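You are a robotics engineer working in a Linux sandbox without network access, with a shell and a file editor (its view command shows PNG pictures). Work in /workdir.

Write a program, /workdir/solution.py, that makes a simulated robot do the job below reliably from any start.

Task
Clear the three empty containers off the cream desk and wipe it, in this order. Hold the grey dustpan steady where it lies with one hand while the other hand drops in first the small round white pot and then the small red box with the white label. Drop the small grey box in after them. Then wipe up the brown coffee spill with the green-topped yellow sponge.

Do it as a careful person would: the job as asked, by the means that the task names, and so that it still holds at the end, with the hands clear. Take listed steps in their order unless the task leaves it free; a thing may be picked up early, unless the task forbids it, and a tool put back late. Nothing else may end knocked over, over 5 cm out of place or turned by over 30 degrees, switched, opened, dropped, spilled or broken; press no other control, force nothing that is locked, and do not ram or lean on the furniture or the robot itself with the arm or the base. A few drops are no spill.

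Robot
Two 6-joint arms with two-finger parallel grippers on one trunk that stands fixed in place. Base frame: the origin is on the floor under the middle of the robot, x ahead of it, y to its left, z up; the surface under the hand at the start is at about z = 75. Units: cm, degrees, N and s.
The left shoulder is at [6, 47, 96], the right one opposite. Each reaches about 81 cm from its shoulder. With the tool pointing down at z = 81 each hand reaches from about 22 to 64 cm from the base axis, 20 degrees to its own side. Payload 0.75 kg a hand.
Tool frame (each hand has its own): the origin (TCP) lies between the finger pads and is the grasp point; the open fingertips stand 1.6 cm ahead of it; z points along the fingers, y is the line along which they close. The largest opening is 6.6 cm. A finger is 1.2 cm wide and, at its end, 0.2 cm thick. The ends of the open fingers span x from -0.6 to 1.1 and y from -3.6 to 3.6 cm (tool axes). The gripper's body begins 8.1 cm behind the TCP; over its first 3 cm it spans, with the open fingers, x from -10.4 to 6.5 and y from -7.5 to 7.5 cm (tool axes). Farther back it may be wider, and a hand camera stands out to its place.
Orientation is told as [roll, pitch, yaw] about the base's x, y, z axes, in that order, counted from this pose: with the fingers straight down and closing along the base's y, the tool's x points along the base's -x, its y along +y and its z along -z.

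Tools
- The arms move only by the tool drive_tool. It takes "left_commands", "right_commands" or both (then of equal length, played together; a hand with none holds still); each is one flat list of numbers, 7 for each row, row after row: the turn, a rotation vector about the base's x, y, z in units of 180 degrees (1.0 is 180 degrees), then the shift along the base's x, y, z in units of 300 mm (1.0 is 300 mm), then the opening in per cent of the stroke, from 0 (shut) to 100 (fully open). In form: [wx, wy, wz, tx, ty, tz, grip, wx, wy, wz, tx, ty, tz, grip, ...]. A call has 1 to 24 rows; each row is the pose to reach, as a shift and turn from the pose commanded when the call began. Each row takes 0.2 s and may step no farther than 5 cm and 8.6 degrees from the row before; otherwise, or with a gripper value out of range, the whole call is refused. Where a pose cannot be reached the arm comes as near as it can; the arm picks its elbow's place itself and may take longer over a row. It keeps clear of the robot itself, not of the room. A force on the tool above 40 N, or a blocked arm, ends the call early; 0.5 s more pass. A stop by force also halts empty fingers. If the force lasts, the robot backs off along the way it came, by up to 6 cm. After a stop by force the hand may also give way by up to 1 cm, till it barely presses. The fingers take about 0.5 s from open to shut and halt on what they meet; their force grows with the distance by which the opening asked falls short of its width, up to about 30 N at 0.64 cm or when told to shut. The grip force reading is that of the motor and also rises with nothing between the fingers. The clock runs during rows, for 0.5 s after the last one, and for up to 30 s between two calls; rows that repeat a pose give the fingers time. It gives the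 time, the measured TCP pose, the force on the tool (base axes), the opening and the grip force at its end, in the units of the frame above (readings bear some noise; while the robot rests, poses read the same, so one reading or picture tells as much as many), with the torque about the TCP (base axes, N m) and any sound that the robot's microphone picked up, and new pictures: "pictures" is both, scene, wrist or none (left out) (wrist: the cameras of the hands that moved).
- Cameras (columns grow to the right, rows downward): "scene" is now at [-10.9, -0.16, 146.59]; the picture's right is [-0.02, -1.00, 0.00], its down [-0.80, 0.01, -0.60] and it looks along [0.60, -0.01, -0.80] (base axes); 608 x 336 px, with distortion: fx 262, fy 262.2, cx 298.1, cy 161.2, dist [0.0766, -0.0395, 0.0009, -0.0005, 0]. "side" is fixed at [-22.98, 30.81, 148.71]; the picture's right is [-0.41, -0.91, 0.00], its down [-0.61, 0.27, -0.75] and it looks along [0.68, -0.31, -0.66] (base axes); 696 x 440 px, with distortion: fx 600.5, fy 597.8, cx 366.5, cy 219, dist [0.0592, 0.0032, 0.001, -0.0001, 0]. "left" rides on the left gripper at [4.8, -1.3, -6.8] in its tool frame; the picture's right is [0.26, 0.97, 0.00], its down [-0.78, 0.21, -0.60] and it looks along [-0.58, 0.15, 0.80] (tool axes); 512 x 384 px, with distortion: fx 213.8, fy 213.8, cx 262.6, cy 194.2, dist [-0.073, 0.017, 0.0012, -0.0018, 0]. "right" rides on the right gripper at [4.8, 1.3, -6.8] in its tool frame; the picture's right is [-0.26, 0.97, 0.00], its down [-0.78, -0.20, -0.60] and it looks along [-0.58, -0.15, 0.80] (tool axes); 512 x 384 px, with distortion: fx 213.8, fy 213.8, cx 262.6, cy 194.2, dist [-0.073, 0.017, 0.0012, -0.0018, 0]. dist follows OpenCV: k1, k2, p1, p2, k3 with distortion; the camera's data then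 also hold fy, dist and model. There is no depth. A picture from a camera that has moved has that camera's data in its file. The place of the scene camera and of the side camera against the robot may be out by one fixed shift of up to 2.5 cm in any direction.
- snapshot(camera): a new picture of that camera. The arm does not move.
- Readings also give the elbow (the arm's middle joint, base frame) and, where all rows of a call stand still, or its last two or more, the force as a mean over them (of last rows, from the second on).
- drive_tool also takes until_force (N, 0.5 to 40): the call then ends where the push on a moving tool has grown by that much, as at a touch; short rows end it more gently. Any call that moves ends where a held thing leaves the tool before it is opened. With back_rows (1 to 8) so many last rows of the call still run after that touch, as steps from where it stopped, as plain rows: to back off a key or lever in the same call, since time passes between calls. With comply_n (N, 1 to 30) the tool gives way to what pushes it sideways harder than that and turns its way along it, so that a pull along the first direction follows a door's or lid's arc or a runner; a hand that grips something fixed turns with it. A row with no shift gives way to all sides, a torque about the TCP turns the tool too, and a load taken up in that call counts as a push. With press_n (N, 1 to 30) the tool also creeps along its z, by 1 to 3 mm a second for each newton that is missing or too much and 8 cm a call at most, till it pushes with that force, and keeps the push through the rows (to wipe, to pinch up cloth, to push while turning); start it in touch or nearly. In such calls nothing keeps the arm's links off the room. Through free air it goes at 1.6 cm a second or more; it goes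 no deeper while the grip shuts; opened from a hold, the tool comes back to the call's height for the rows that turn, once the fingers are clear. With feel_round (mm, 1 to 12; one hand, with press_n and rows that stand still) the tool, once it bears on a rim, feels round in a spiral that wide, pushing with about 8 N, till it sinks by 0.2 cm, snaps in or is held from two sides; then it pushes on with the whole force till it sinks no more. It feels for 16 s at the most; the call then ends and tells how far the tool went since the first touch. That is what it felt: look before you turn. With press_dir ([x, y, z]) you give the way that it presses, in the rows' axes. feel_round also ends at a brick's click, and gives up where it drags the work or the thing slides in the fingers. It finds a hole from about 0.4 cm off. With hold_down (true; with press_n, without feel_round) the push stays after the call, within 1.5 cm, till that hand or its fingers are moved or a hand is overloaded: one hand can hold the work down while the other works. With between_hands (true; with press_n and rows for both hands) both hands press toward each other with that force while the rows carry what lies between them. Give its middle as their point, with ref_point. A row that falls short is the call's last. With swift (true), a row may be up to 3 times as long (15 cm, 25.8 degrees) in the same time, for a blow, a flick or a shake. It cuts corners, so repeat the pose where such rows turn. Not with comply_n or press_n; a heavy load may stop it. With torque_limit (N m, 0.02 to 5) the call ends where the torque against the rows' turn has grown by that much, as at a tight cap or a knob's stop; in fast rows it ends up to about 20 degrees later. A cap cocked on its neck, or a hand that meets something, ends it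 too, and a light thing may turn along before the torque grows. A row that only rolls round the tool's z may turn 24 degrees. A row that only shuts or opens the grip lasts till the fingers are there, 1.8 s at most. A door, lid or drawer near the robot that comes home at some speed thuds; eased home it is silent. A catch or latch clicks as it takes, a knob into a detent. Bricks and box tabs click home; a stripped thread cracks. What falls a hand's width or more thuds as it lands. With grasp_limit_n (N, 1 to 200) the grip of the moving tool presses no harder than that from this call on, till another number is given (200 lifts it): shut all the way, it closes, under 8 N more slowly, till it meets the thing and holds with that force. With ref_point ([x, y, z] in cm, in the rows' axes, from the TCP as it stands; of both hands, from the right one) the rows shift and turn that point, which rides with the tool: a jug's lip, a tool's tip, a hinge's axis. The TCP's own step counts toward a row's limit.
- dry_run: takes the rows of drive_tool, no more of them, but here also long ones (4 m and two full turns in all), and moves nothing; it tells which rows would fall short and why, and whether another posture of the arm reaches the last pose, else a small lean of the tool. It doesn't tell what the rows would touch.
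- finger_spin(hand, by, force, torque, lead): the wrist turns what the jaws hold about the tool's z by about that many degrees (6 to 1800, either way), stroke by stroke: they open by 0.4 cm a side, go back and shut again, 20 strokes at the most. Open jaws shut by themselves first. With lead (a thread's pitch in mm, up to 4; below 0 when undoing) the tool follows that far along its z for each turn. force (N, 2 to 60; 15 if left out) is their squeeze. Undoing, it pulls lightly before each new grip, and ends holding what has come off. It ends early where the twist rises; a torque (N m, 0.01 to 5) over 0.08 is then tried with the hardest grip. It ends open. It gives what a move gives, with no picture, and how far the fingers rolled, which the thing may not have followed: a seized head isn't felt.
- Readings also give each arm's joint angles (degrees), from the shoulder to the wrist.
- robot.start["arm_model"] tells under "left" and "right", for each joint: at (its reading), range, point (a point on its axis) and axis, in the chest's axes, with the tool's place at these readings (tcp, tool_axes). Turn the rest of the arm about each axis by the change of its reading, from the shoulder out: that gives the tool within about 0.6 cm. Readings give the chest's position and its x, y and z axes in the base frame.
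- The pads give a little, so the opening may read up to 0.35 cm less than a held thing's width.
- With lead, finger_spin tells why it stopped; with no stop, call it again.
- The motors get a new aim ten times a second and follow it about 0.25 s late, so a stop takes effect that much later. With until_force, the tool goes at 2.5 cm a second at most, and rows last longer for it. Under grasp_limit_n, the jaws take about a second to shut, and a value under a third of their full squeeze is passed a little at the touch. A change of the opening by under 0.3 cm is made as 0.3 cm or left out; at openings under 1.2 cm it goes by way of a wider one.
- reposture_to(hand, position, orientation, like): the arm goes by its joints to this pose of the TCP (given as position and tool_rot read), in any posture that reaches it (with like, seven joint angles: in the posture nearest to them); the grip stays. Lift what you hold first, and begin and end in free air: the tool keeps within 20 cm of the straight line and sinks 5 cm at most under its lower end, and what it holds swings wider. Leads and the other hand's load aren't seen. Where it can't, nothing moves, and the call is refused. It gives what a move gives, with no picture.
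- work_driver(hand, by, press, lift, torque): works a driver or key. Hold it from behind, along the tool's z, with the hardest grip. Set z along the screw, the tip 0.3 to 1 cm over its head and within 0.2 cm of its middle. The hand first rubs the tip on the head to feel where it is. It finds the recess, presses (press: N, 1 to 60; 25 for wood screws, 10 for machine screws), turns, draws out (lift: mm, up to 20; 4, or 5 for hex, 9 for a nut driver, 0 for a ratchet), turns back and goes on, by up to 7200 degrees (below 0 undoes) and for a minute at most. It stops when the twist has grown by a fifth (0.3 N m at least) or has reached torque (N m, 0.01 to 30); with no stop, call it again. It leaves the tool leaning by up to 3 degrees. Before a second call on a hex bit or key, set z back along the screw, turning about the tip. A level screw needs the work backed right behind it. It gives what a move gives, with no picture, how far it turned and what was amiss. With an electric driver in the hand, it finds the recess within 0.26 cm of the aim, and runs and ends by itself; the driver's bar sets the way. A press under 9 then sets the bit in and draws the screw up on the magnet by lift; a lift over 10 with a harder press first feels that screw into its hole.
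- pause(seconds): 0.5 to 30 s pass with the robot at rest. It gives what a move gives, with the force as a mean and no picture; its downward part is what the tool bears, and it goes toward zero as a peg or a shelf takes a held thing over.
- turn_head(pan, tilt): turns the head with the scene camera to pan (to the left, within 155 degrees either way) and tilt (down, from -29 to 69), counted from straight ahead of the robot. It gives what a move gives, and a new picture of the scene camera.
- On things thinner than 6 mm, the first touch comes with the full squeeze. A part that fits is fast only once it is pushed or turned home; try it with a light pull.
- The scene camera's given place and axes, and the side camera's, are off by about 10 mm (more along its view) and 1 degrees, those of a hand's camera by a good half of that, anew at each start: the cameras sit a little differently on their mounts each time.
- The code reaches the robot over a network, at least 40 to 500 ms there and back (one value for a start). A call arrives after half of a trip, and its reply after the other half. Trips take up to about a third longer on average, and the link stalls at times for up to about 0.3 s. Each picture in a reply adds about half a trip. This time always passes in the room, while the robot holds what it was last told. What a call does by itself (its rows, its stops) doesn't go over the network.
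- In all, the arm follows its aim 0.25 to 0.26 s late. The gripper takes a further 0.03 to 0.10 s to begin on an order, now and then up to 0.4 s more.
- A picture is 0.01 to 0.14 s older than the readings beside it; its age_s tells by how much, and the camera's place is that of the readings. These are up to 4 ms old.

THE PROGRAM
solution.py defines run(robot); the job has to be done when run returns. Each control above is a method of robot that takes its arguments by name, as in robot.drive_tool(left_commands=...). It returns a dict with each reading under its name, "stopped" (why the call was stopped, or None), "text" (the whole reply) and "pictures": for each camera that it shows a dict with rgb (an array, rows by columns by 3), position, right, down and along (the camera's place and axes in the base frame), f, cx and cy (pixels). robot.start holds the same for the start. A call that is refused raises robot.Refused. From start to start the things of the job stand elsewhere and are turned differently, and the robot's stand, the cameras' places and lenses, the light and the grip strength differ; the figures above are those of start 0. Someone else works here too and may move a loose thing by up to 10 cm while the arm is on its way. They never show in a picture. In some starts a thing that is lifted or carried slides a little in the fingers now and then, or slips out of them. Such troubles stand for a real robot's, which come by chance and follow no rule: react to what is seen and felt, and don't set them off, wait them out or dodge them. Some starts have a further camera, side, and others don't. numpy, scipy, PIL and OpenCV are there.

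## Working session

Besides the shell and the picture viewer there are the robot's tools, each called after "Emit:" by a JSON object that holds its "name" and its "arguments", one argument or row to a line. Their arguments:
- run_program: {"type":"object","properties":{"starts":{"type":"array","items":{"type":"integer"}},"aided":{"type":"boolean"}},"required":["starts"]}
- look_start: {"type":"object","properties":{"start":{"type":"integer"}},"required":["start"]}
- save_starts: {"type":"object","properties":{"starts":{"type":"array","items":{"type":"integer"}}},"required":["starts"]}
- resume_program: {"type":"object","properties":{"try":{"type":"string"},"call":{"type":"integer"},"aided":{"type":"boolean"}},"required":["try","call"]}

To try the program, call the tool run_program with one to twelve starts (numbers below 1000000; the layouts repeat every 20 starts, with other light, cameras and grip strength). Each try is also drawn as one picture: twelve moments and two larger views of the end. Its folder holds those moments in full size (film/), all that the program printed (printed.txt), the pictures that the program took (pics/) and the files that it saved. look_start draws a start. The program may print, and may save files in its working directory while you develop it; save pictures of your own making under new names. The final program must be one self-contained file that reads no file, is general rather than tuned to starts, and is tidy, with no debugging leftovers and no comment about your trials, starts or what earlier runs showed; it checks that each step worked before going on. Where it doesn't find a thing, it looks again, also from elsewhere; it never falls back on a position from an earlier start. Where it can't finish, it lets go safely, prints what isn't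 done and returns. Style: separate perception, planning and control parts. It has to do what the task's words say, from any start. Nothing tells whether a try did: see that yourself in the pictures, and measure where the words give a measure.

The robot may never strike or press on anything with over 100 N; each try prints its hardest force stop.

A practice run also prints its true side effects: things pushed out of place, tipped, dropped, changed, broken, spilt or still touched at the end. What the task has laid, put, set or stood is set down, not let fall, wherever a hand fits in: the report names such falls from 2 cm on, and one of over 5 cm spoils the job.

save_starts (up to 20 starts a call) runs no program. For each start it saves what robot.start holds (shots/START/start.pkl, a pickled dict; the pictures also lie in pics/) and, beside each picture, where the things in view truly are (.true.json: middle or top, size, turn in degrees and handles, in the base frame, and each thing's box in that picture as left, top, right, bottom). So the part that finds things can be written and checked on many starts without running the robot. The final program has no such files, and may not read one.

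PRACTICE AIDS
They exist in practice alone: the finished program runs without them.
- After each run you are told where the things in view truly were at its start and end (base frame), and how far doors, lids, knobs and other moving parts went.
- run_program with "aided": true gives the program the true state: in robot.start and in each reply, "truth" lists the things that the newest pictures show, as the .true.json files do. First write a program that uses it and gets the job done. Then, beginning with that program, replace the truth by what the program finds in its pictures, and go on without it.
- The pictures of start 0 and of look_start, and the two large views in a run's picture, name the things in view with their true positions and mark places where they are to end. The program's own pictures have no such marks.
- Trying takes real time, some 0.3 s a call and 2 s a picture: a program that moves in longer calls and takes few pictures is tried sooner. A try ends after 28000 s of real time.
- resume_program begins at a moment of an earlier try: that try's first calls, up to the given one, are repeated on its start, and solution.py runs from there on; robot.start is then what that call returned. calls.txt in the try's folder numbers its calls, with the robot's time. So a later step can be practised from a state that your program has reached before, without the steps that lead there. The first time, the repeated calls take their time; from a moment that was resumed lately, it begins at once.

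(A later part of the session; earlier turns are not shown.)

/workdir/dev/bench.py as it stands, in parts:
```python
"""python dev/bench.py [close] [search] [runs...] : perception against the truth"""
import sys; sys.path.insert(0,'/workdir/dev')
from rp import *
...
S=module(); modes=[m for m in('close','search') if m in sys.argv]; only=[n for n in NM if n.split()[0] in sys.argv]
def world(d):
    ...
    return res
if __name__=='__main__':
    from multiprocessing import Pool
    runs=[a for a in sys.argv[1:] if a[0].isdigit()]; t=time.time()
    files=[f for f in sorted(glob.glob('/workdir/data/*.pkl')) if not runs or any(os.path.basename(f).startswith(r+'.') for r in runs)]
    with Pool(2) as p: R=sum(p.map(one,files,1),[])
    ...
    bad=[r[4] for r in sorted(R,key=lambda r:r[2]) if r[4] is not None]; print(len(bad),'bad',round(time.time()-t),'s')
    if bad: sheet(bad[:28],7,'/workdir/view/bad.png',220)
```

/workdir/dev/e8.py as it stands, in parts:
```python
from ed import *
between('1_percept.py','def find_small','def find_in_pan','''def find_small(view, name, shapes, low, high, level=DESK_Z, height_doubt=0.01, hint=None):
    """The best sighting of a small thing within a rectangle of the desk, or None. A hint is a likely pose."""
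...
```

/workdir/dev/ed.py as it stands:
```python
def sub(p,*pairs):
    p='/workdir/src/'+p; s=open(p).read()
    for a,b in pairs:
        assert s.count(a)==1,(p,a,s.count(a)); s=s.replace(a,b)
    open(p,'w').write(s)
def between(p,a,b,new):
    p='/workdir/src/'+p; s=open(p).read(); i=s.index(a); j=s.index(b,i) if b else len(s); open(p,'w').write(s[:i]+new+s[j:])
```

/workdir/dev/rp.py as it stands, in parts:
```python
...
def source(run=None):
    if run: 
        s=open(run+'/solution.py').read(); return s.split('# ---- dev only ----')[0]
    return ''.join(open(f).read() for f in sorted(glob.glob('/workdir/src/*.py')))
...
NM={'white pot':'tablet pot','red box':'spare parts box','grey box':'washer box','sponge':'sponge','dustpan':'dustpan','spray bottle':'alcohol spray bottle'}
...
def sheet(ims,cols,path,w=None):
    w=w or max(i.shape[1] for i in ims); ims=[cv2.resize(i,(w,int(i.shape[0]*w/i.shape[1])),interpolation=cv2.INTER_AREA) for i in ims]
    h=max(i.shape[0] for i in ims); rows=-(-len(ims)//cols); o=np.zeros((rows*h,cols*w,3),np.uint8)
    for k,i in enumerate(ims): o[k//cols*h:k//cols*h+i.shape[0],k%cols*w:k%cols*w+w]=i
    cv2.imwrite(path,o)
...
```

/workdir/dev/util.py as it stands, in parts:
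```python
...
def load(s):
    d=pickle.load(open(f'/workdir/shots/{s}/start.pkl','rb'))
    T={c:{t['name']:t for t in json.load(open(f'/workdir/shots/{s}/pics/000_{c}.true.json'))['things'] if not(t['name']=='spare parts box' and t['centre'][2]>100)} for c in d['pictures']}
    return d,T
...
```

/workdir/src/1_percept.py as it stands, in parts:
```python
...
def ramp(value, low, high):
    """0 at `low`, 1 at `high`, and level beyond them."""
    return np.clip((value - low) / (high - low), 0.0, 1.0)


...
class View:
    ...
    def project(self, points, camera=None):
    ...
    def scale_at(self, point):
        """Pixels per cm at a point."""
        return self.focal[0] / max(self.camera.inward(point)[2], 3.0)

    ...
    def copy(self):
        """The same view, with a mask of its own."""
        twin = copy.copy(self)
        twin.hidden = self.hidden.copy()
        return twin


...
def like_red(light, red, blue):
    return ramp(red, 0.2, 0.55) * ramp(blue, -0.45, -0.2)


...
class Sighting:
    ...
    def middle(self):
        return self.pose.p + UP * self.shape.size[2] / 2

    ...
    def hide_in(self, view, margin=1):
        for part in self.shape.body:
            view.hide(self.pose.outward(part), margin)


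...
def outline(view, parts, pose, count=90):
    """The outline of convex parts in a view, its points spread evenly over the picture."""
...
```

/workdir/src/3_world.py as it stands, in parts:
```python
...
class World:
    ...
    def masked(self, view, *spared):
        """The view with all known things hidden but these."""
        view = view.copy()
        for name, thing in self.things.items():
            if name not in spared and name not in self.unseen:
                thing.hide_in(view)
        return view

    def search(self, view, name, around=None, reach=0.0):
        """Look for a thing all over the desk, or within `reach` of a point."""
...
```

```bash
cd /workdir && export OMP_NUM_THREADS=1 OPENBLAS_NUM_THREADS=1; python - <<'EOF'
import sys; sys.path.insert(0,'/workdir/dev')
from ed import *
sub('1_percept.py',('ramp(red, 0.2, 0.55) * ramp(blue, -0.45, -0.2)','ramp(red, 0.13, 0.4) * ramp(blue, -0.28, -0.1)'))
EOF
python dev/bench.py close search red 2>&1 | tail -4; cat > dev/t_phantom.py <<'EOF'
"""searches with the true thing hidden: whatever is found is a phantom"""
import sys; sys.path.insert(0,'/workdir/dev')
from bench import *
def one(f):
    R=[]
    for d in pickle.load(open(f,'rb'))[::3]:
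        if d['corner'] is None: continue
        v,w=world(d)
        if len(w.things)<5 or set(d['held'])-{S.PAN}: continue
        for n in (*S.CONTAINERS,S.SPONGE):
            w.tumbled={n} if 'tumbled' in sys.argv else set()
            m=w.masked(v); w.things[n].hide_in(m,4); s=w.search(m,n); im=None
            if s:
                im=d['pic']['rgb'][:,:,::-1].copy(); u=v.project(s.middle[None])[0]; r=int(np.clip(v.scale_at(s.middle)*9,20,190)); f_=240/(2*r)
                im=cv2.warpAffine(im,np.array([[f_,0,120-f_*u[0]],[0,f_,120-f_*u[1]]]),(240,240),flags=cv2.INTER_CUBIC)
                for q in S.outline(v,s.shape.parts,s.pose).pixels: cv2.circle(im,tuple(((q-u)*f_+120).clip(-999,999).astype(int).tolist()),1,(255,0,255),-1)
                cv2.putText(im,f"{d['run']}/{d['call']} {v.source[0]} {n[:4]} {s.score:.2f}",(2,12),0,.45,(0,255,255),1)
            R.append((n,s and s.score,im))
    return R
if __name__=='__main__':
    from multiprocessing import Pool
    with Pool(2) as p: R=sum(p.map(one,sorted(glob.glob('/workdir/data/*.pkl')),1),[])
    for n in NM: print(n,sum(r[0]==n for r in R),sorted(round(r[1],2) for r in R if r[0]==n and r[1]))
    bad=[r[2] for r in sorted((r for r in R if r[1]),key=lambda r:-r[1])]
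    if bad: sheet(bad[:21],7,'/workdir/view/bad.png',220)
EOF
python dev/t_phantom.py tumbled
```

```text
close   red box    {'ok': 117, 'none': 0, 'WRONG': 0} err 0.44 0.94
s_hand  red box    {'ok': 65, 'none': 0, 'WRONG': 0} err 0.41 0.94
s_scene red box    {'ok': 100, 'none': 0, 'WRONG': 2} err 0.38 0.99
2 bad 20 s
white pot 193 [np.float64(0.45), np.float64(0.46), np.float64(0.46), np.float64(0.47), np.float64(0.47), np.float64(0.48), np.float64(0.48), np.float64(0.48), np.float64(0.49), np.float64(0.5), np.float64(0.5), np.float64(0.5), np.float64(0.51), np.float64(0.51), np.float64(0.51), np.float64(0.51), np.float64(0.55), np.float64(0.57), np.float64(0.59), np.float64(0.61), np.float64(0.65)]
red box 193 [np.float64(0.48), np.float64(0.51), np.float64(0.53), np.float64(0.57)]
grey box 193 [np.float64(0.45), np.float64(0.46), np.float64(0.47), np.float64(0.48), np.float64(0.48), np.float64(0.49), np.float64(0.5), np.float64(0.51), np.float64(0.53), np.float64(0.54), np.float64(0.57), np.float64(0.75)]
sponge 193 [np.float64(0.5)]
dustpan 0 []
spray bottle 0 []
```

View /workdir/view/bad.png

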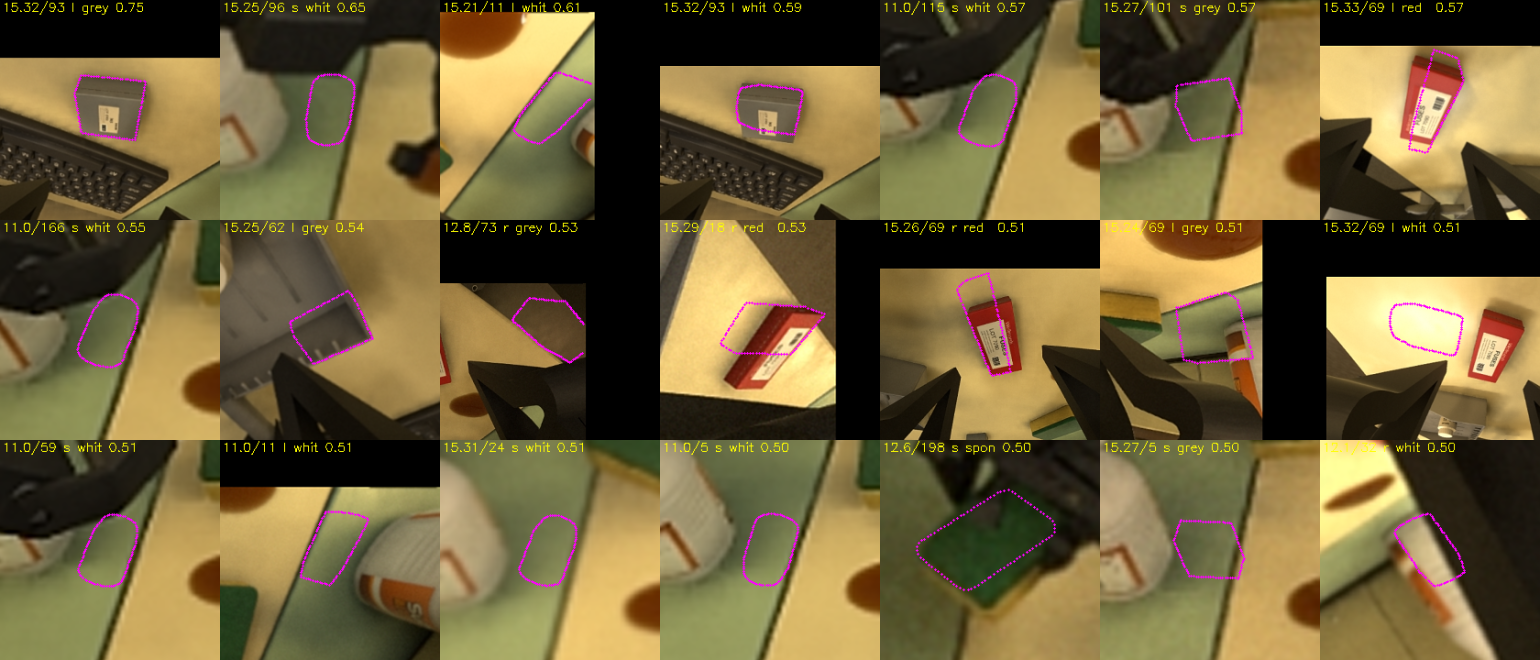

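```bash
cd /workdir && ls && wc -l src/*.py && cat src/0_head.py src/1_percept.py
```

```text
__pycache__
build.sh
data
dev
pics
runs
shots
solution.py
src
start0
summ.py
view
   125 src/0_head.py
   572 src/1_percept.py
   140 src/2_calib.py
   179 src/3_world.py
   520 src/4_plan.py
   171 src/5_control.py
   407 src/6_job.py
  2114 total
"""Clear three containers into a dustpan that the other hand holds, then wipe up a spill.

Parts: geometry, perception, planning, control, and the job itself.
Units are cm and degrees, in the robot's base frame unless a name says otherwise.
"""
import copy
import itertools
import re
from dataclasses import dataclass, field, replace

import cv2
import numpy as np
from scipy.ndimage import map_coordinates
from scipy.optimize import least_squares
from scipy.spatial.distance import cdist
from scipy.spatial.transform import Rotation

# ======================================================================================
# Geometry
# ======================================================================================

DESK_Z = 75.0
UP = np.array([0.0, 0.0, 1.0])
FINGERS_DOWN = np.diag([-1.0, 1.0, -1.0])
FULL_OPENING = 6.6
TIP_AHEAD = 1.6                         # fingertips ahead of the TCP


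def turn(axis, degrees):
    """Rotation matrix (or a stack of them) about the x, y or z axis."""
    return Rotation.from_euler(axis, degrees, degrees=True).as_matrix()


def turn_by(vector):
    """Rotation matrix of a rotation vector in radians."""
    return cv2.Rodrigues(np.asarray(vector, float))[0]


def turn_between(start, end):
    """Rotation vector in radians that takes one orientation to another."""
    return Rotation.from_matrix(end @ start.T).as_rotvec()


def rotated(R, vectors):
    return (R @ np.asarray(vectors)[..., None])[..., 0]


def columns(*values):
    """Numbers, or arrays of them, as the parts of vectors."""
    return np.stack(np.broadcast_arrays(*values), axis=-1).astype(float)


def wrap(degrees, period=360.0):
    return (degrees + period / 2) % period - period / 2


def unit(vector):
    return vector / (np.linalg.norm(vector, axis=-1, keepdims=True) + 1e-9)


def heading(vector):
    return np.degrees(np.arctan2(vector[..., 1], vector[..., 0]))


def tool_axes(yaw, tilt=0.0, lean=0.0):
    """Fingers down, tipped towards the heading `yaw` by `tilt` and to its left by `lean`."""
    return turn("ZYX", columns(yaw, -tilt, lean)) @ FINGERS_DOWN


@dataclass(frozen=True)
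class Pose:
    """A frame, or a stack of frames: the origin, and the axes as the columns of a matrix."""
    p: np.ndarray
    R: np.ndarray

    @staticmethod
    def flat(x, y, yaw, z=DESK_Z):
        return Pose(np.array([x, y, z], float), turn_by([0.0, 0.0, np.radians(yaw)]))

    @staticmethod
    def small(vector):
        """A correction: a shift (3 numbers) and a rotation vector (3 numbers)."""
        return Pose(np.asarray(vector[:3], float), turn_by(vector[3:]))

    @staticmethod
    def stack(poses):
        """Poses, or equally long stacks of them, side by side along a new last axis."""
        return Pose(np.stack([pose.p for pose in poses], axis=-2), np.stack([pose.R for pose in poses], axis=-3))

    def __getitem__(self, index):
        return Pose(self.p[index], self.R[index])

    def __len__(self):
        return len(self.p)

    def __matmul__(self, other):
        return Pose(self.p + rotated(self.R, other.p), self.R @ other.R)

    def inverse(self):
        back = np.swapaxes(self.R, -1, -2)
        return Pose(-rotated(back, self.p), back)

    def outward(self, points):
        """Points of this frame in the base frame; a stack gives all of them for each frame."""
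        origin = self.p if self.p.ndim == 1 else self.p[..., None, :]
        return np.asarray(points) @ np.swapaxes(self.R, -1, -2) + origin

    def inward(self, points):
        """Points of the base frame in this frame."""
        return (np.asarray(points) - self.p) @ self.R

    def shifted(self, shift):
        return Pose(self.p + shift, self.R)

    def towards(self, other, share):
        """The pose that lies this share of the way to another."""
        return Pose(self.p + share * (other.p - self.p), turn_by(share * turn_between(self.R, other.R)) @ self.R)

    def angle_to(self, other):
        return np.degrees(np.linalg.norm(turn_between(self.R, other.R)))

    @property
    def yaw(self):
        return heading(self.R[..., 0])

# ======================================================================================
# Perception
# ======================================================================================

def ramp(value, low, high):
    """0 at `low`, 1 at `high`, and level beyond them."""
    return np.clip((value - low) / (high - low), 0.0, 1.0)


def sample(image, pixels):
    return map_coordinates(image, [pixels[..., 1], pixels[..., 0]], order=1, mode="nearest")


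class View:
    """A picture, its camera, and its colours measured against the cream desk top."""

    def __init__(self, picture, source="scene", tool=None):
        self.source, self.tool = source, tool
        axes = np.array([picture["right"], picture["down"], picture["along"]], float).T
        self.told = Pose(np.array(picture["position"], float), Rotation.from_matrix(axes).as_matrix())
        self.camera = self.told
        self.focal = np.array([picture["f"], picture.get("fy", picture["f"])])
        self.centre = np.array([picture["cx"], picture["cy"]])
        self.lens = np.array(picture.get("dist", np.zeros(5)), float)
        rgb = cv2.GaussianBlur(picture["rgb"].astype(np.float32), (0, 0), 0.7)
        self.size = np.array(rgb.shape[1::-1])
        desk = self._desk_colour(rgb)
        self.relative = rgb / desk
        self.brightness = self.relative.mean(axis=2)
        logs = np.log((rgb + 6) / (desk + 6))
        self.light = logs[..., :2].mean(axis=2)
        self.redness = logs[..., 0] - logs[..., 1]
        self.blueness = logs[..., 2] - logs[..., 1]
        self.hidden = np.zeros(self.light.shape, np.float32)

    @staticmethod
    def _desk_colour(rgb):
        pixels = rgb[::3, ::3].reshape(-1, 3)
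        red, green, blue = np.log(pixels + 4).T
        bright = pixels[:, 1] > 0.65 * np.percentile(pixels[:, 1], 97)
        cream = bright & (red - green > -0.02) & (blue - green < -0.3)
        return np.median(pixels[cream if cream.sum() > 50 else bright], axis=0)

    def balance(self, pixels):
        """Take the colour at these pixels for the desk's own, if enough of them look like it."""
        measures = np.array([sample(image, pixels) for image in (self.light, self.redness, self.blueness)])
        bare = like_desk(*measures) > 0.5
        if bare.sum() > 20:
            light, red, blue = np.median(measures[:, bare], axis=1)
            self.light, self.redness, self.blueness = self.light - light, self.redness - red, self.blueness - blue

    def project(self, points, camera=None):
        local = (camera or self.camera).inward(points)
        depth = np.maximum(local[..., 2], 0.5)
        x, y = local[..., 0] / depth, local[..., 1] / depth
        k1, k2, p1, p2, k3 = self.lens
        r2 = np.minimum(x * x + y * y, 2.2)
        radial = 1 + r2 * (k1 + r2 * (k2 + r2 * k3))
        bent = np.stack([x * radial + 2 * p1 * x * y + p2 * (r2 + 2 * x * x),
                         y * radial + 2 * p2 * x * y + p1 * (r2 + 2 * y * y)], axis=-1)
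        return bent * self.focal + self.centre

    def on_plane(self, pixels, z):
        """Where the rays through these pixels meet the level plane at height z."""
        ideal = (np.asarray(pixels, float).reshape(-1, 1, 2) - self.centre) / self.focal
        flat = cv2.undistortPoints(ideal, np.eye(3), self.lens)[:, 0]
        rays = np.c_[flat, np.ones(len(flat))] @ self.camera.R.T
        return self.camera.p + rays * ((z - self.camera.p[2]) / np.minimum(rays[:, 2:], -0.05))

    def scale_at(self, point):
        """Pixels per cm at a point."""
        return self.focal[0] / max(self.camera.inward(point)[2], 3.0)

    def frames(self, pixels, border=2):
        return ((pixels >= border) & (pixels < self.size - 1 - border)).all(axis=-1)

    def shows(self, pixels, border=2):
        return self.frames(pixels, border) & (sample(self.hidden, pixels) < 0.3)

    def hide_pixels(self, pixels, margin=1):
        """Leave the convex hull of these pixels out of all later searches."""
        hull = cv2.convexHull(np.clip(pixels, -2000, 2000).round().astype(np.int32))
        cv2.fillConvexPoly(self.hidden, hull, 1.0)
        cv2.polylines(self.hidden, [hull], True, 1.0, max(1, 2 * int(margin)))

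    def hide(self, points, margin=1):
        if self.camera.inward(points)[:, 2].max() > 3:
            self.hide_pixels(self.project(points), margin)

    def show_only(self, points):
        """Leave out all but the convex hull of these points."""
        before, self.hidden = self.hidden, np.zeros_like(self.hidden)
        self.hide(points, 0)
        self.hidden = np.maximum(before, 1 - self.hidden)

    def hide_spheres(self, centres, radii):
        ahead = self.camera.inward(centres)[:, 2] > radii + 1
        for centre, radius in zip(centres[ahead], radii[ahead]):
            self.hide(centre + radius * np.vstack([np.eye(3), -np.eye(3), 0.6 * block(2, 2, 1, -1)]))

    def copy(self):
        """The same view, with a mask of its own."""
        twin = copy.copy(self)
        twin.hidden = self.hidden.copy()
        return twin


class TopView:
    """A view redrawn as seen from above on a level plane; rows run along x, columns along y."""

    def __init__(self, view, low, high, z, cell):
        self.low, self.cell = np.asarray(low, float), cell
        xs, ys = np.meshgrid(*(np.arange(a, b, cell) for a, b in zip(low, high)), indexing="ij")
        self.points = np.stack([xs, ys, np.full_like(xs, z)], axis=-1)
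        self.pixels = view.project(self.points).astype(np.float32)
        self.seen = view.shows(self.pixels) & (view.camera.inward(self.points)[..., 2] > 2)

    def of(self, image):
        return cv2.remap(np.asarray(image, np.float32), self.pixels, None, cv2.INTER_LINEAR) * self.seen

    def blur(self, image, cm):
        return cv2.GaussianBlur(np.asarray(image, np.float32), (0, 0), cm / self.cell)

    def peaks(self, image, count, least):
        tops = (image >= cv2.dilate(image, np.ones((7, 7), np.uint8))) & (image > least)
        return np.argwhere(tops)[np.argsort(-image[tops])[:count]]


# ---- What the things look like ---------------------------------------------------------

def like_desk(light, red, blue):
    return ramp(light, -0.95, -0.7) * ramp(abs(red - 0.02), 0.24, 0.16) * ramp(abs(blue), 0.35, 0.2)


def like_red(light, red, blue):
    return ramp(red, 0.13, 0.4) * ramp(blue, -0.28, -0.1)


def like_green(light, red, blue):
    return ramp(red, -0.15, -0.35) * ramp(light, -0.6, -0.9)


def like_grey(light, red, blue):
    return (ramp(blue, 0.03, 0.13) * ramp(light, -0.2, -0.4) * ramp(light, -1.45, -1.2)
            * ramp(abs(red), 0.3, 0.2))


def like_white(light, red, blue):
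    return ramp(blue, 0.03, 0.13) * ramp(light, -0.8, -0.55) * ramp(abs(red), 0.28, 0.18)


def like_coffee(light, red, blue):
    return ramp(blue, -0.2, -0.5) * ramp(red, 0.1, 0.3)


def block(length, width, top, bottom=0.0, rounding=0.0):
    """Corners of an upright block, its vertical edges rounded if asked."""
    corners = []
    for quarter, (sx, sy) in enumerate([(1, 1), (-1, 1), (-1, -1), (1, -1)]):
        for angle in np.radians(90 * quarter + (np.linspace(0, 90, 4) if rounding else np.zeros(1))):
            x = sx * (length / 2 - rounding) + rounding * np.cos(angle)
            y = sy * (width / 2 - rounding) + rounding * np.sin(angle)
            corners += [[x, y, bottom], [x, y, top]]
    return np.array(corners)


def rings(*profile):
    """Points on circles round the z axis, each given as (radius, height)."""
    angles = np.linspace(0, 2 * np.pi, 20, endpoint=False)
    return np.vstack([np.c_[r * np.cos(angles), r * np.sin(angles), np.full(20, z)] for r, z in profile])


def both_sides(*points):
    return np.array([[x, side * y, z] for x, y, z in points for side in (1, -1)], float)


@dataclass(frozen=True, eq=False)
class Shape:
    """One way a thing can rest on a level surface, in a frame with its origin on that surface."""
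    size: tuple                         # length, width, height
    parts: tuple                        # convex pieces whose outline is fitted
    likeness: object                    # colour measures -> 0..1
    contrast: tuple                     # weights of red, green, blue that fall across the outline
    period: float = 180.0               # turn after which it looks the same; 0 if round
    colour_fill: float = 0.8            # share of the outline's inside that has that colour
    mark: np.ndarray = None             # rim of a label or lid on its top
    mark_colour: float = -1.0           # 1 if the mark has more of the thing's colour than the rest, else -1

    @property
    def body(self):
        """Convex pieces that hold the whole thing."""
        length, width, height = self.size
        if len(self.parts) > 1:
            return self.parts
        return (block(*self.size) if self.period else rings((width / 2, 0), (width / 2, height)),)


def box_shapes(size, likeness, contrast, fill, label=None):
    """A box lying flat, then upside down, then standing on each of its edges."""
    a, b, c = size
    return tuple(Shape(s, (block(*s),), likeness, contrast, colour_fill=fill, mark=mark)
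                 for s, mark in (((a, b, c), label), ((a, b, c), None), ((a, c, b), None), ((b, c, a), None)))


POT_OUTLINE = rings((1.6, 0.1), (1.66, 0.4), (1.66, 3.65), (1.33, 5.0))
POT_LID = rings((1.5, 3.9), (1.33, 5.0))
POT_TOP = rings((1.33, 5.0))
GREY_LABEL = block(1.6, 2.6, 2.0, 2.0)
POT_ON_SIDE = (POT_OUTLINE - [0, 0, 2.5])[:, ::-1] + [0, 0, 1.7]
BOTTLE_OUTLINE = rings((3.75, 0.3), (3.75, 10.5), (1.6, 17.5))
WHITE_EDGE, GREY_EDGE = (-0.4, -0.4, 1.0), (-0.5, -0.5, 0.6)

PAN_BACK, PAN_LIP, PAN_FLOOR_END, PAN_HALF_WIDTH = -4.3, 17.15, 12.9, 12.25
PAN_WALL_HEIGHT, PAN_WALL_KINK, PAN_FLOOR = 4.7, 1.0, 0.3
PAN_BODY = both_sides((PAN_BACK, PAN_HALF_WIDTH, 0), (PAN_BACK, PAN_HALF_WIDTH, PAN_WALL_HEIGHT),
                      (PAN_WALL_KINK, PAN_HALF_WIDTH, PAN_WALL_HEIGHT), (PAN_LIP, PAN_HALF_WIDTH, 0.1))
PAN_HANDLE = both_sides((-4.3, 1.1, 4.0), (-4.3, 0.6, 4.9), (-4.3, 0.6, 3.1), (-16.3, 1.05, 5.45),
                        (-16.3, 0.6, 6.3), (-16.3, 0.6, 4.6), (-17.15, 0.4, 5.5))


def handle_height(x):
    """Height of the middle of the dustpan's handle at this place along it."""
    return 4.0 - 0.12 * (x - PAN_BACK)


POT, RED_BOX, GREY_BOX = "white pot", "red box", "grey box"
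SPONGE, PAN, BOTTLE = "sponge", "dustpan", "spray bottle"
CONTAINERS = (POT, RED_BOX, GREY_BOX)
SHAPES = {
    POT: (Shape((3.4, 3.4, 5.0), (POT_OUTLINE,), like_white, WHITE_EDGE, 0.0, 0.6, POT_TOP, 1.0),
          Shape((5.0, 3.4, 3.4), (POT_ON_SIDE,), like_white, WHITE_EDGE, 360.0, 0.6)),
< truncated lines 378-452 >
...n = np.unique(np.searchsorted(run, (np.arange(count) + 0.5) / count * run[-1]))
    return Outline(points[chosen], pixels[chosen], unit(steps[chosen, ::-1] * [1, -1]), middles[chosen], framed.mean())


def mark_outline(view, shape, pose):
    """The outline of a shape's mark, its normals pointing to where the colour fades; None if it can't be made out."""
    if shape.mark is None or view.scale_at(pose.p) < 6:
        return None
    mark = outline(view, (shape.mark,), pose, 36 if shape.period else 72)
    return replace(mark, normals=shape.mark_colour * mark.normals)


def edge_offsets(image, pixels, normals, reach):
    """For each pixel: how far along its normal the image falls most steeply, and how steeply."""
    offsets = np.linspace(-reach - 1, reach + 1, int(4 * reach) + 5)
    profile = sample(image, pixels[:, None] + offsets[:, None] * normals[:, None])
    fall = -np.gradient(profile, offsets, axis=1)
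    best = (fall * np.exp(-0.5 * (offsets / reach) ** 2))[:, 1:-1].argmax(axis=1) + 1
    rows = np.arange(len(pixels))
    before, peak, after = (fall[rows, best + k] for k in (-1, 0, 1))
    nudge = np.clip(0.5 * (before - after) / np.minimum(before - 2 * peak + after, -1e-6), -1, 1)
    return offsets[best] + nudge * (offsets[1] - offsets[0]), np.maximum(peak, 0.0)


def moved(pose, change):
    """A resting pose after a shift (3 numbers) and a turn about the vertical (radians)."""
    return Pose(pose.p + change[:3], turn_by([0.0, 0.0, change[3]]) @ pose.R)


def find_edges(view, image, line, reach):
    """Offsets and steepness of the edges along an outline. Against a dark background it is brightness that falls."""
    behind = sample(view.light, line.pixels + (reach + 1) * line.normals)
    dark = behind < np.minimum(-1.1, sample(view.light, line.pixels - reach * line.normals) - 0.2)
    return np.where(dark, *(edge_offsets(i, line.pixels, line.normals, reach) for i in (view.brightness, image)))


def fit_outline(view, shape, pose, reaches, height_doubt=0.01):
    """Pull a shape's outline onto the picture's edges, searching less far (cm) in each round."""
    image = view.relative @ np.array(shape.contrast, np.float32)
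    level, edges = pose.p[2], ()
    for reach_cm in reaches:
        reach = max(reach_cm * view.scale_at(pose.p), 1.5)
        lines = list(filter(None, [outline(view, shape.parts, pose), mark_outline(view, shape, pose)]))
        points, pixels, normals = (np.vstack(rows) for rows in zip(*((k.points, k.pixels, k.normals) for k in lines)))
        offsets, steepness = np.hstack([find_edges(view, image, line, reach) for line in lines])
        found = pixels + offsets[:, None] * normals
        usable = view.shows(pixels) & view.shows(found + 2 * normals) & view.shows(found - 2 * normals)
        if usable.sum() < 12:
            return pose, ()
        weights = usable * ramp(steepness / (np.percentile(steepness[usable], 70) + 1e-6), 0.1, 0.6)
        slopes = np.stack([((view.project(moved(pose, 0.01 * e).outward(points)) - pixels) * normals).sum(1)
                           for e in np.eye(4)], axis=1) / 0.01
        prior = np.diag([0.1, 0.1, (4 / height_doubt) ** 2, 1.0 if shape.period else 1e9])
        change = np.zeros(4)
        for _ in range(4):
            trust = weights / (1 + ((offsets - slopes @ change) / max(0.4 * reach, 0.8)) ** 2)
            normal = slopes.T @ (slopes * trust[:, None]) + prior
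            change = np.linalg.solve(normal, slopes.T @ (trust * offsets) + prior[2] * (level - pose.p[2]))
        pose = moved(pose, np.clip(change, [-2, -2, -1, -0.3], [2, 2, 1, 0.3]))
        edges = (points, normals, found, trust)
    return pose, edges


def judge(view, shape, pose):
    """How well the colours bear a pose out (0..1), and the share of its outline that is in view."""
    line, mark = outline(view, shape.parts, pose), mark_outline(view, shape, pose)
    gap = max(0.25 * view.scale_at(pose.p), 2.0)
    visible = view.shows(line.pixels + gap * line.normals) & view.shows(line.pixels - gap * line.normals)
    if visible.sum() < 12:
        return 0.0, 0.0
    pixels, normals = line.pixels[visible], line.normals[visible]

    def measures(spots):
        return [sample(image, spots) for image in (view.light, view.redness, view.blueness)]

    around = measures(pixels + (gap + 2) * 1.5 * normals)
    desk = like_desk(*around) > 0.5
    tint = np.median(around[2][desk]) if desk.sum() > 8 else 0.0

    def likeness(spots):
        light, red, blue = measures(spots)
        return shape.likeness(light, red, blue - tint)

    def contrast(spots, steps):
        return np.clip(likeness(spots - steps) - likeness(spots + steps), 0, 1).mean()

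    inner = view.project(pose.outward(np.vstack([(line.middles + share * (line.points - line.middles))[visible]
                                                 for share in (0.3, 0.55, 0.8)])))
    shown = view.shows(inner)
    fill = min(1.0, likeness(inner)[shown].sum() / max(shown.sum(), 10) / shape.colour_fill)
    marked = 1.0 if mark is None else 0.75 + 0.35 * contrast(mark.pixels, 0.7 * gap * mark.normals)
    return float(np.sqrt(fill * contrast(pixels, gap * normals)) * marked), float(visible.mean() * line.share)


def sight(view, name, shape, pose, reaches, height_doubt=0.01):
    pose, edges = fit_outline(view, shape, pose, reaches, height_doubt)
    score, coverage = judge(view, shape, pose) if edges else (0.0, 0.0)
    return Sighting(name, shape, pose, view, score, coverage, edges)


def likeness_from_above(view, top, likeness):
    """A colour's map from above, with the desk's own slow change of tint taken out."""
    light, red, blue = (top.of(image) for image in (view.light, view.redness, view.blueness))
    desk = like_desk(light, red, blue) * top.seen
    tint = top.blur(blue * desk, 4.0) / (top.blur(desk, 4.0) + 0.02)
    return likeness(light, red, blue - tint) * top.seen


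def footprint_guesses(view, shape, low, high, level, count=7):
    """Poses where the shape's colour, seen from above with labels filled in, best fills its footprint and no more."""
    length, width, height = shape.size
    top = TopView(view, np.subtract(low, 7), np.add(high, 7), level + 0.75 * height, 0.3)
    colour = likeness_from_above(view, top, shape.likeness).astype(np.float32)
    colour = cv2.morphologyEx(colour, cv2.MORPH_CLOSE, cv2.getStructuringElement(cv2.MORPH_ELLIPSE, (11, 11)))
    grid = np.stack(np.meshgrid(*[np.arange(-22, 23) * top.cell] * 2, indexing="ij"), axis=-1)
    yaws = np.arange(0, 180, 15) if shape.period else np.zeros(1)
    matches = []
    for yaw in yaws:
        x, y = np.moveaxis(grid @ turn("z", yaw)[:2, :2], -1, 0)
        beyond = np.maximum(abs(x) - length / 2, abs(y) - width / 2) if shape.period else np.hypot(x, y) - width / 2
        inside, around = beyond < 0, (beyond > 0.3) & (beyond < 1.5)
        kernel = 1.3 * inside / inside.sum() - 0.9 * around / around.sum()
        matches.append(cv2.filter2D(colour, -1, kernel.astype(np.float32)))
    spots = top.points[..., :2]
    best = np.max(matches, axis=0) * ((spots > np.subtract(low, 1)) & (spots < np.add(high, 1))).all(axis=-1)
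    for row, column in top.peaks(best, count, 0.15):
        yaw = yaws[np.argmax([m[row, column] for m in matches])]
        for extra in (0, 90, 180, 270)[:max(1, int(shape.period) // 90)]:
            yield Pose.flat(*top.points[row, column, :2], yaw + extra, level)


def find_small(view, name, shapes, low, high, level=DESK_Z, height_doubt=0.01, hint=None):
    """The best sighting of a small thing within a rectangle of the desk, or None. A hint is a likely pose."""
    def settle(shape, guess, *rough_reaches):
        guess = fit_outline(view, shape, guess, rough_reaches)[0]
        found = sight(view, name, shape, guess, (0.5, 0.4, 0.25, 0.15), height_doubt)
        inside = (found.pose.p[:2] > low).all() and (found.pose.p[:2] < high).all()
        found.score *= inside * (1.0 if shape is shapes[0] else 0.93) * ramp(found.coverage, 0.2, 0.7)
        return found

    sightings = []
    for shape in shapes:
        own = [settle(shape, guess, 1.0, 0.8, 0.6) for guess in footprint_guesses(view, shape, low, high, level)]
        if hint is not None:
            own += [settle(shape, hint), settle(shape, hint, 1.0, 0.7)]
        nearly = best_of(own, 0.25)
        if nearly and shape.period:
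            own += [settle(shape, Pose.flat(*nearly.pose.outward([x, y, 0])[:2], nearly.pose.yaw + yaw, level), 0.7)
                    for x, y, yaw in itertools.product((-0.6, 0.6), (-0.6, 0.6), (0, 90))]
        sightings += own
    return best_of(sightings)


def best_of(sightings, least=0.45):
    return max((found for found in sightings if found.score > least), key=lambda found: found.score, default=None)


def find_in_pan(view, name, pan, low, high):
    """A container on the dustpan's grey floor, or None. The pot shows by its lid, the grey box by its label."""
    view = view.copy()
    view.show_only(pan.outward(PAN_BODY))
    spots = columns(*np.meshgrid(np.arange(0, PAN_FLOOR_END), np.arange(-10, 11)), PAN_FLOOR).reshape(-1, 3)
    pixels = view.project(pan.outward(spots))
    if view.shows(pixels).sum() < 30:
        return None
    floor = np.median(sample(view.light, pixels[view.shows(pixels)]))

    def like_bright(light, red, blue):
        return ramp(light - floor, 0.25, 0.55) * ramp(abs(red), 0.3, 0.2)

    def bright(shape, **changes):
        return replace(shape, likeness=like_bright, contrast=(1.0, 1.0, 1.0), colour_fill=0.6, mark=None, **changes)

    shapes = SHAPES[name]
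    if name == POT:
        marks = (bright(shapes[0], parts=(POT_LID,)), bright(shapes[1]))
    elif name == GREY_BOX:
        marks = (bright(shapes[0], parts=(GREY_LABEL,), size=np.ptp(GREY_LABEL, axis=0) + [0, 0, 2.4]),)
    else:
        marks = shapes
    found = find_small(view, name, marks, low, high, pan.p[2] + PAN_FLOOR)
    return found and replace(found, shape=shapes[marks.index(found.shape)])


def find_pan(view, low, high, height_doubt=0.01, hint=None):
    """The dustpan: a grey floor with a dark lip on one side and a handle on the other.

    Part of it looks much the same turned round, so without a hint most of it has to be in view.
    """
    cell, half = 0.6, 40
    top = TopView(view, np.subtract(low, half * cell), np.add(high, half * cell), DESK_Z + 2, cell)
    light, red, blue = (top.of(image) for image in (view.light, view.redness, view.blueness))
    maps = [m * top.seen for m in (like_grey(light, red, blue) * ramp(light, -1.35, -1.1),
                                   ramp(light, -1.0, -1.3), like_desk(light, red, blue))]
    grid = np.stack(np.meshgrid(*[np.arange(-half, half + 1) * cell] * 2, indexing="ij"), axis=-1)
    guesses = []
    for yaw in range(0, 360, 8) if hint is None else hint.yaw + np.arange(-64, 65, 8):
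        x, y = np.moveaxis(grid @ turn("z", yaw)[:2, :2], -1, 0)
        wide = abs(y) < PAN_HALF_WIDTH
        floor = wide & (x > PAN_BACK) & (x < PAN_FLOOR_END)
        lip = wide & (x > PAN_FLOOR_END) & (x < PAN_LIP)
        handle = (abs(y) < 1.5) & (x < PAN_BACK) & (x > -PAN_LIP)
        rim = (abs(y) < PAN_HALF_WIDTH + 4) & (x > PAN_BACK - 4) & (x < PAN_LIP + 4) & ~(floor | lip | handle)
        kernels = (floor / floor.sum() + 0.2 * handle / handle.sum() - 0.5 * rim / rim.sum(),
                   0.5 * lip / lip.sum(), 0.5 * rim / rim.sum() - floor / floor.sum())
        match = sum(cv2.matchTemplate(m.astype(np.float32), k.astype(np.float32), cv2.TM_CCORR)
                    for m, k in zip(maps, kernels))
        row, column = np.unravel_index(match.argmax(), match.shape)
        guesses.append((match.max(), *top.points[row + half, column + half, :2], yaw))
    peaks = [guess for before, guess, after in zip(np.roll(guesses, 1, 0), guesses, np.roll(guesses, -1, 0))
             if guess[0] >= max(before[0], after[0])]
    poses = [Pose.flat(*peak[1:]) for peak in sorted(peaks)[-4:]] + ([] if hint is None else [hint])
    sightings = [sight(view, PAN, SHAPES[PAN][0], pose, (2.5, 2.0, 1.2, 0.8, 0.5, 0.3), height_doubt) for pose in poses]
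    least_score, least_coverage = (0.55, 0.7) if hint is None else (0.45, 0.4)
    return best_of((found for found in sightings if found.coverage > least_coverage
                    and (found.pose.p[:2] > low).all() and (found.pose.p[:2] < high).all()), least_score)


def find_bottle(view, low, high):
    """The tall white bottle: where its upright silhouette holds the most white and has least round it."""
    spots = TopView(view, low, high, DESK_Z, 0.5).points.reshape(-1, 1, 3)
    across = unit(np.cross(UP, spots.mean(axis=(0, 1)) - view.camera.p))
    profile = ((3.75, 1.0), (3.75, 4.0), (3.75, 7.0), (3.75, 10.0), (2.8, 13.5), (1.7, 17.0))
    inside = [share * r * across + z * UP for r, z in profile for share in (-0.75, -0.25, 0.25, 0.75)]
    around = [sign * (r + 1.3) * across + z * UP for r, z in profile for sign in (-1, 1)]
    front = turn("z", np.arange(35, 146, 10)) @ across
    inside += list(3.75 * front + 1.2 * UP)
    around += list(4.7 * front)
    white = ramp(view.blueness, 0.05, 0.15) * ramp(view.light, -1.1, -0.8) * (1 - view.hidden)
    match = (sample(white, view.project(spots + inside)).mean(axis=1)
             - sample(white, view.project(spots + around)).mean(axis=1))
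    if match.max() < 0.25:
        return None
    return sight(view, BOTTLE, SHAPES[BOTTLE][0], Pose.flat(*spots[match.argmax(), 0, :2], 0), (0.8, 0.5, 0.3))


def find_desk_corner(view):
    """The desk's near left corner: a green table joins it on the left, the floor lies before it."""
    top = TopView(view, (8, -30), (72, 60), DESK_Z, 0.25)
    light, red, blue = (top.of(image) for image in (view.light, view.redness, view.blueness))
    cream = like_desk(light, red, blue) * top.seen
    green = ramp(red, -0.1, -0.2) * ramp(light, -1.1, -0.8) * top.seen
    cream = cream * (1 - green)
    step = np.repeat([1.0, -1.0], 8)
    column = np.correlate((cream - green).sum(axis=0), step, "same")[8:-8].argmax() + 8
    if green[:, column:column + 16].mean() < 0.1:
        return None
    row = np.correlate(cream[:, max(column - 80, 0):column].mean(axis=1), -step, "same")[8:-8].argmax() + 8
    return top.points[row, column, :2] - top.cell / 2


def coffee_from_above(view, low, high):
    top = TopView(view, low, high, DESK_Z, 0.25)
    return top, top.of(like_coffee(view.light, view.redness, view.blueness))


def find_spill(view, low, high, least_area=5.0):
    """Points of the largest coffee-coloured patch within a rectangle of the desk, or None."""
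    top, coffee = coffee_from_above(view, low, high)
    patches = cv2.morphologyEx((coffee > 0.4).astype(np.uint8), cv2.MORPH_OPEN, np.ones((5, 5), np.uint8))
    count, labels = cv2.connectedComponents(patches)
    if count < 2:
        return None
    points = top.points[labels == np.bincount(labels.ravel())[1:].argmax() + 1]
    return points if len(points) * top.cell ** 2 > least_area else None
```

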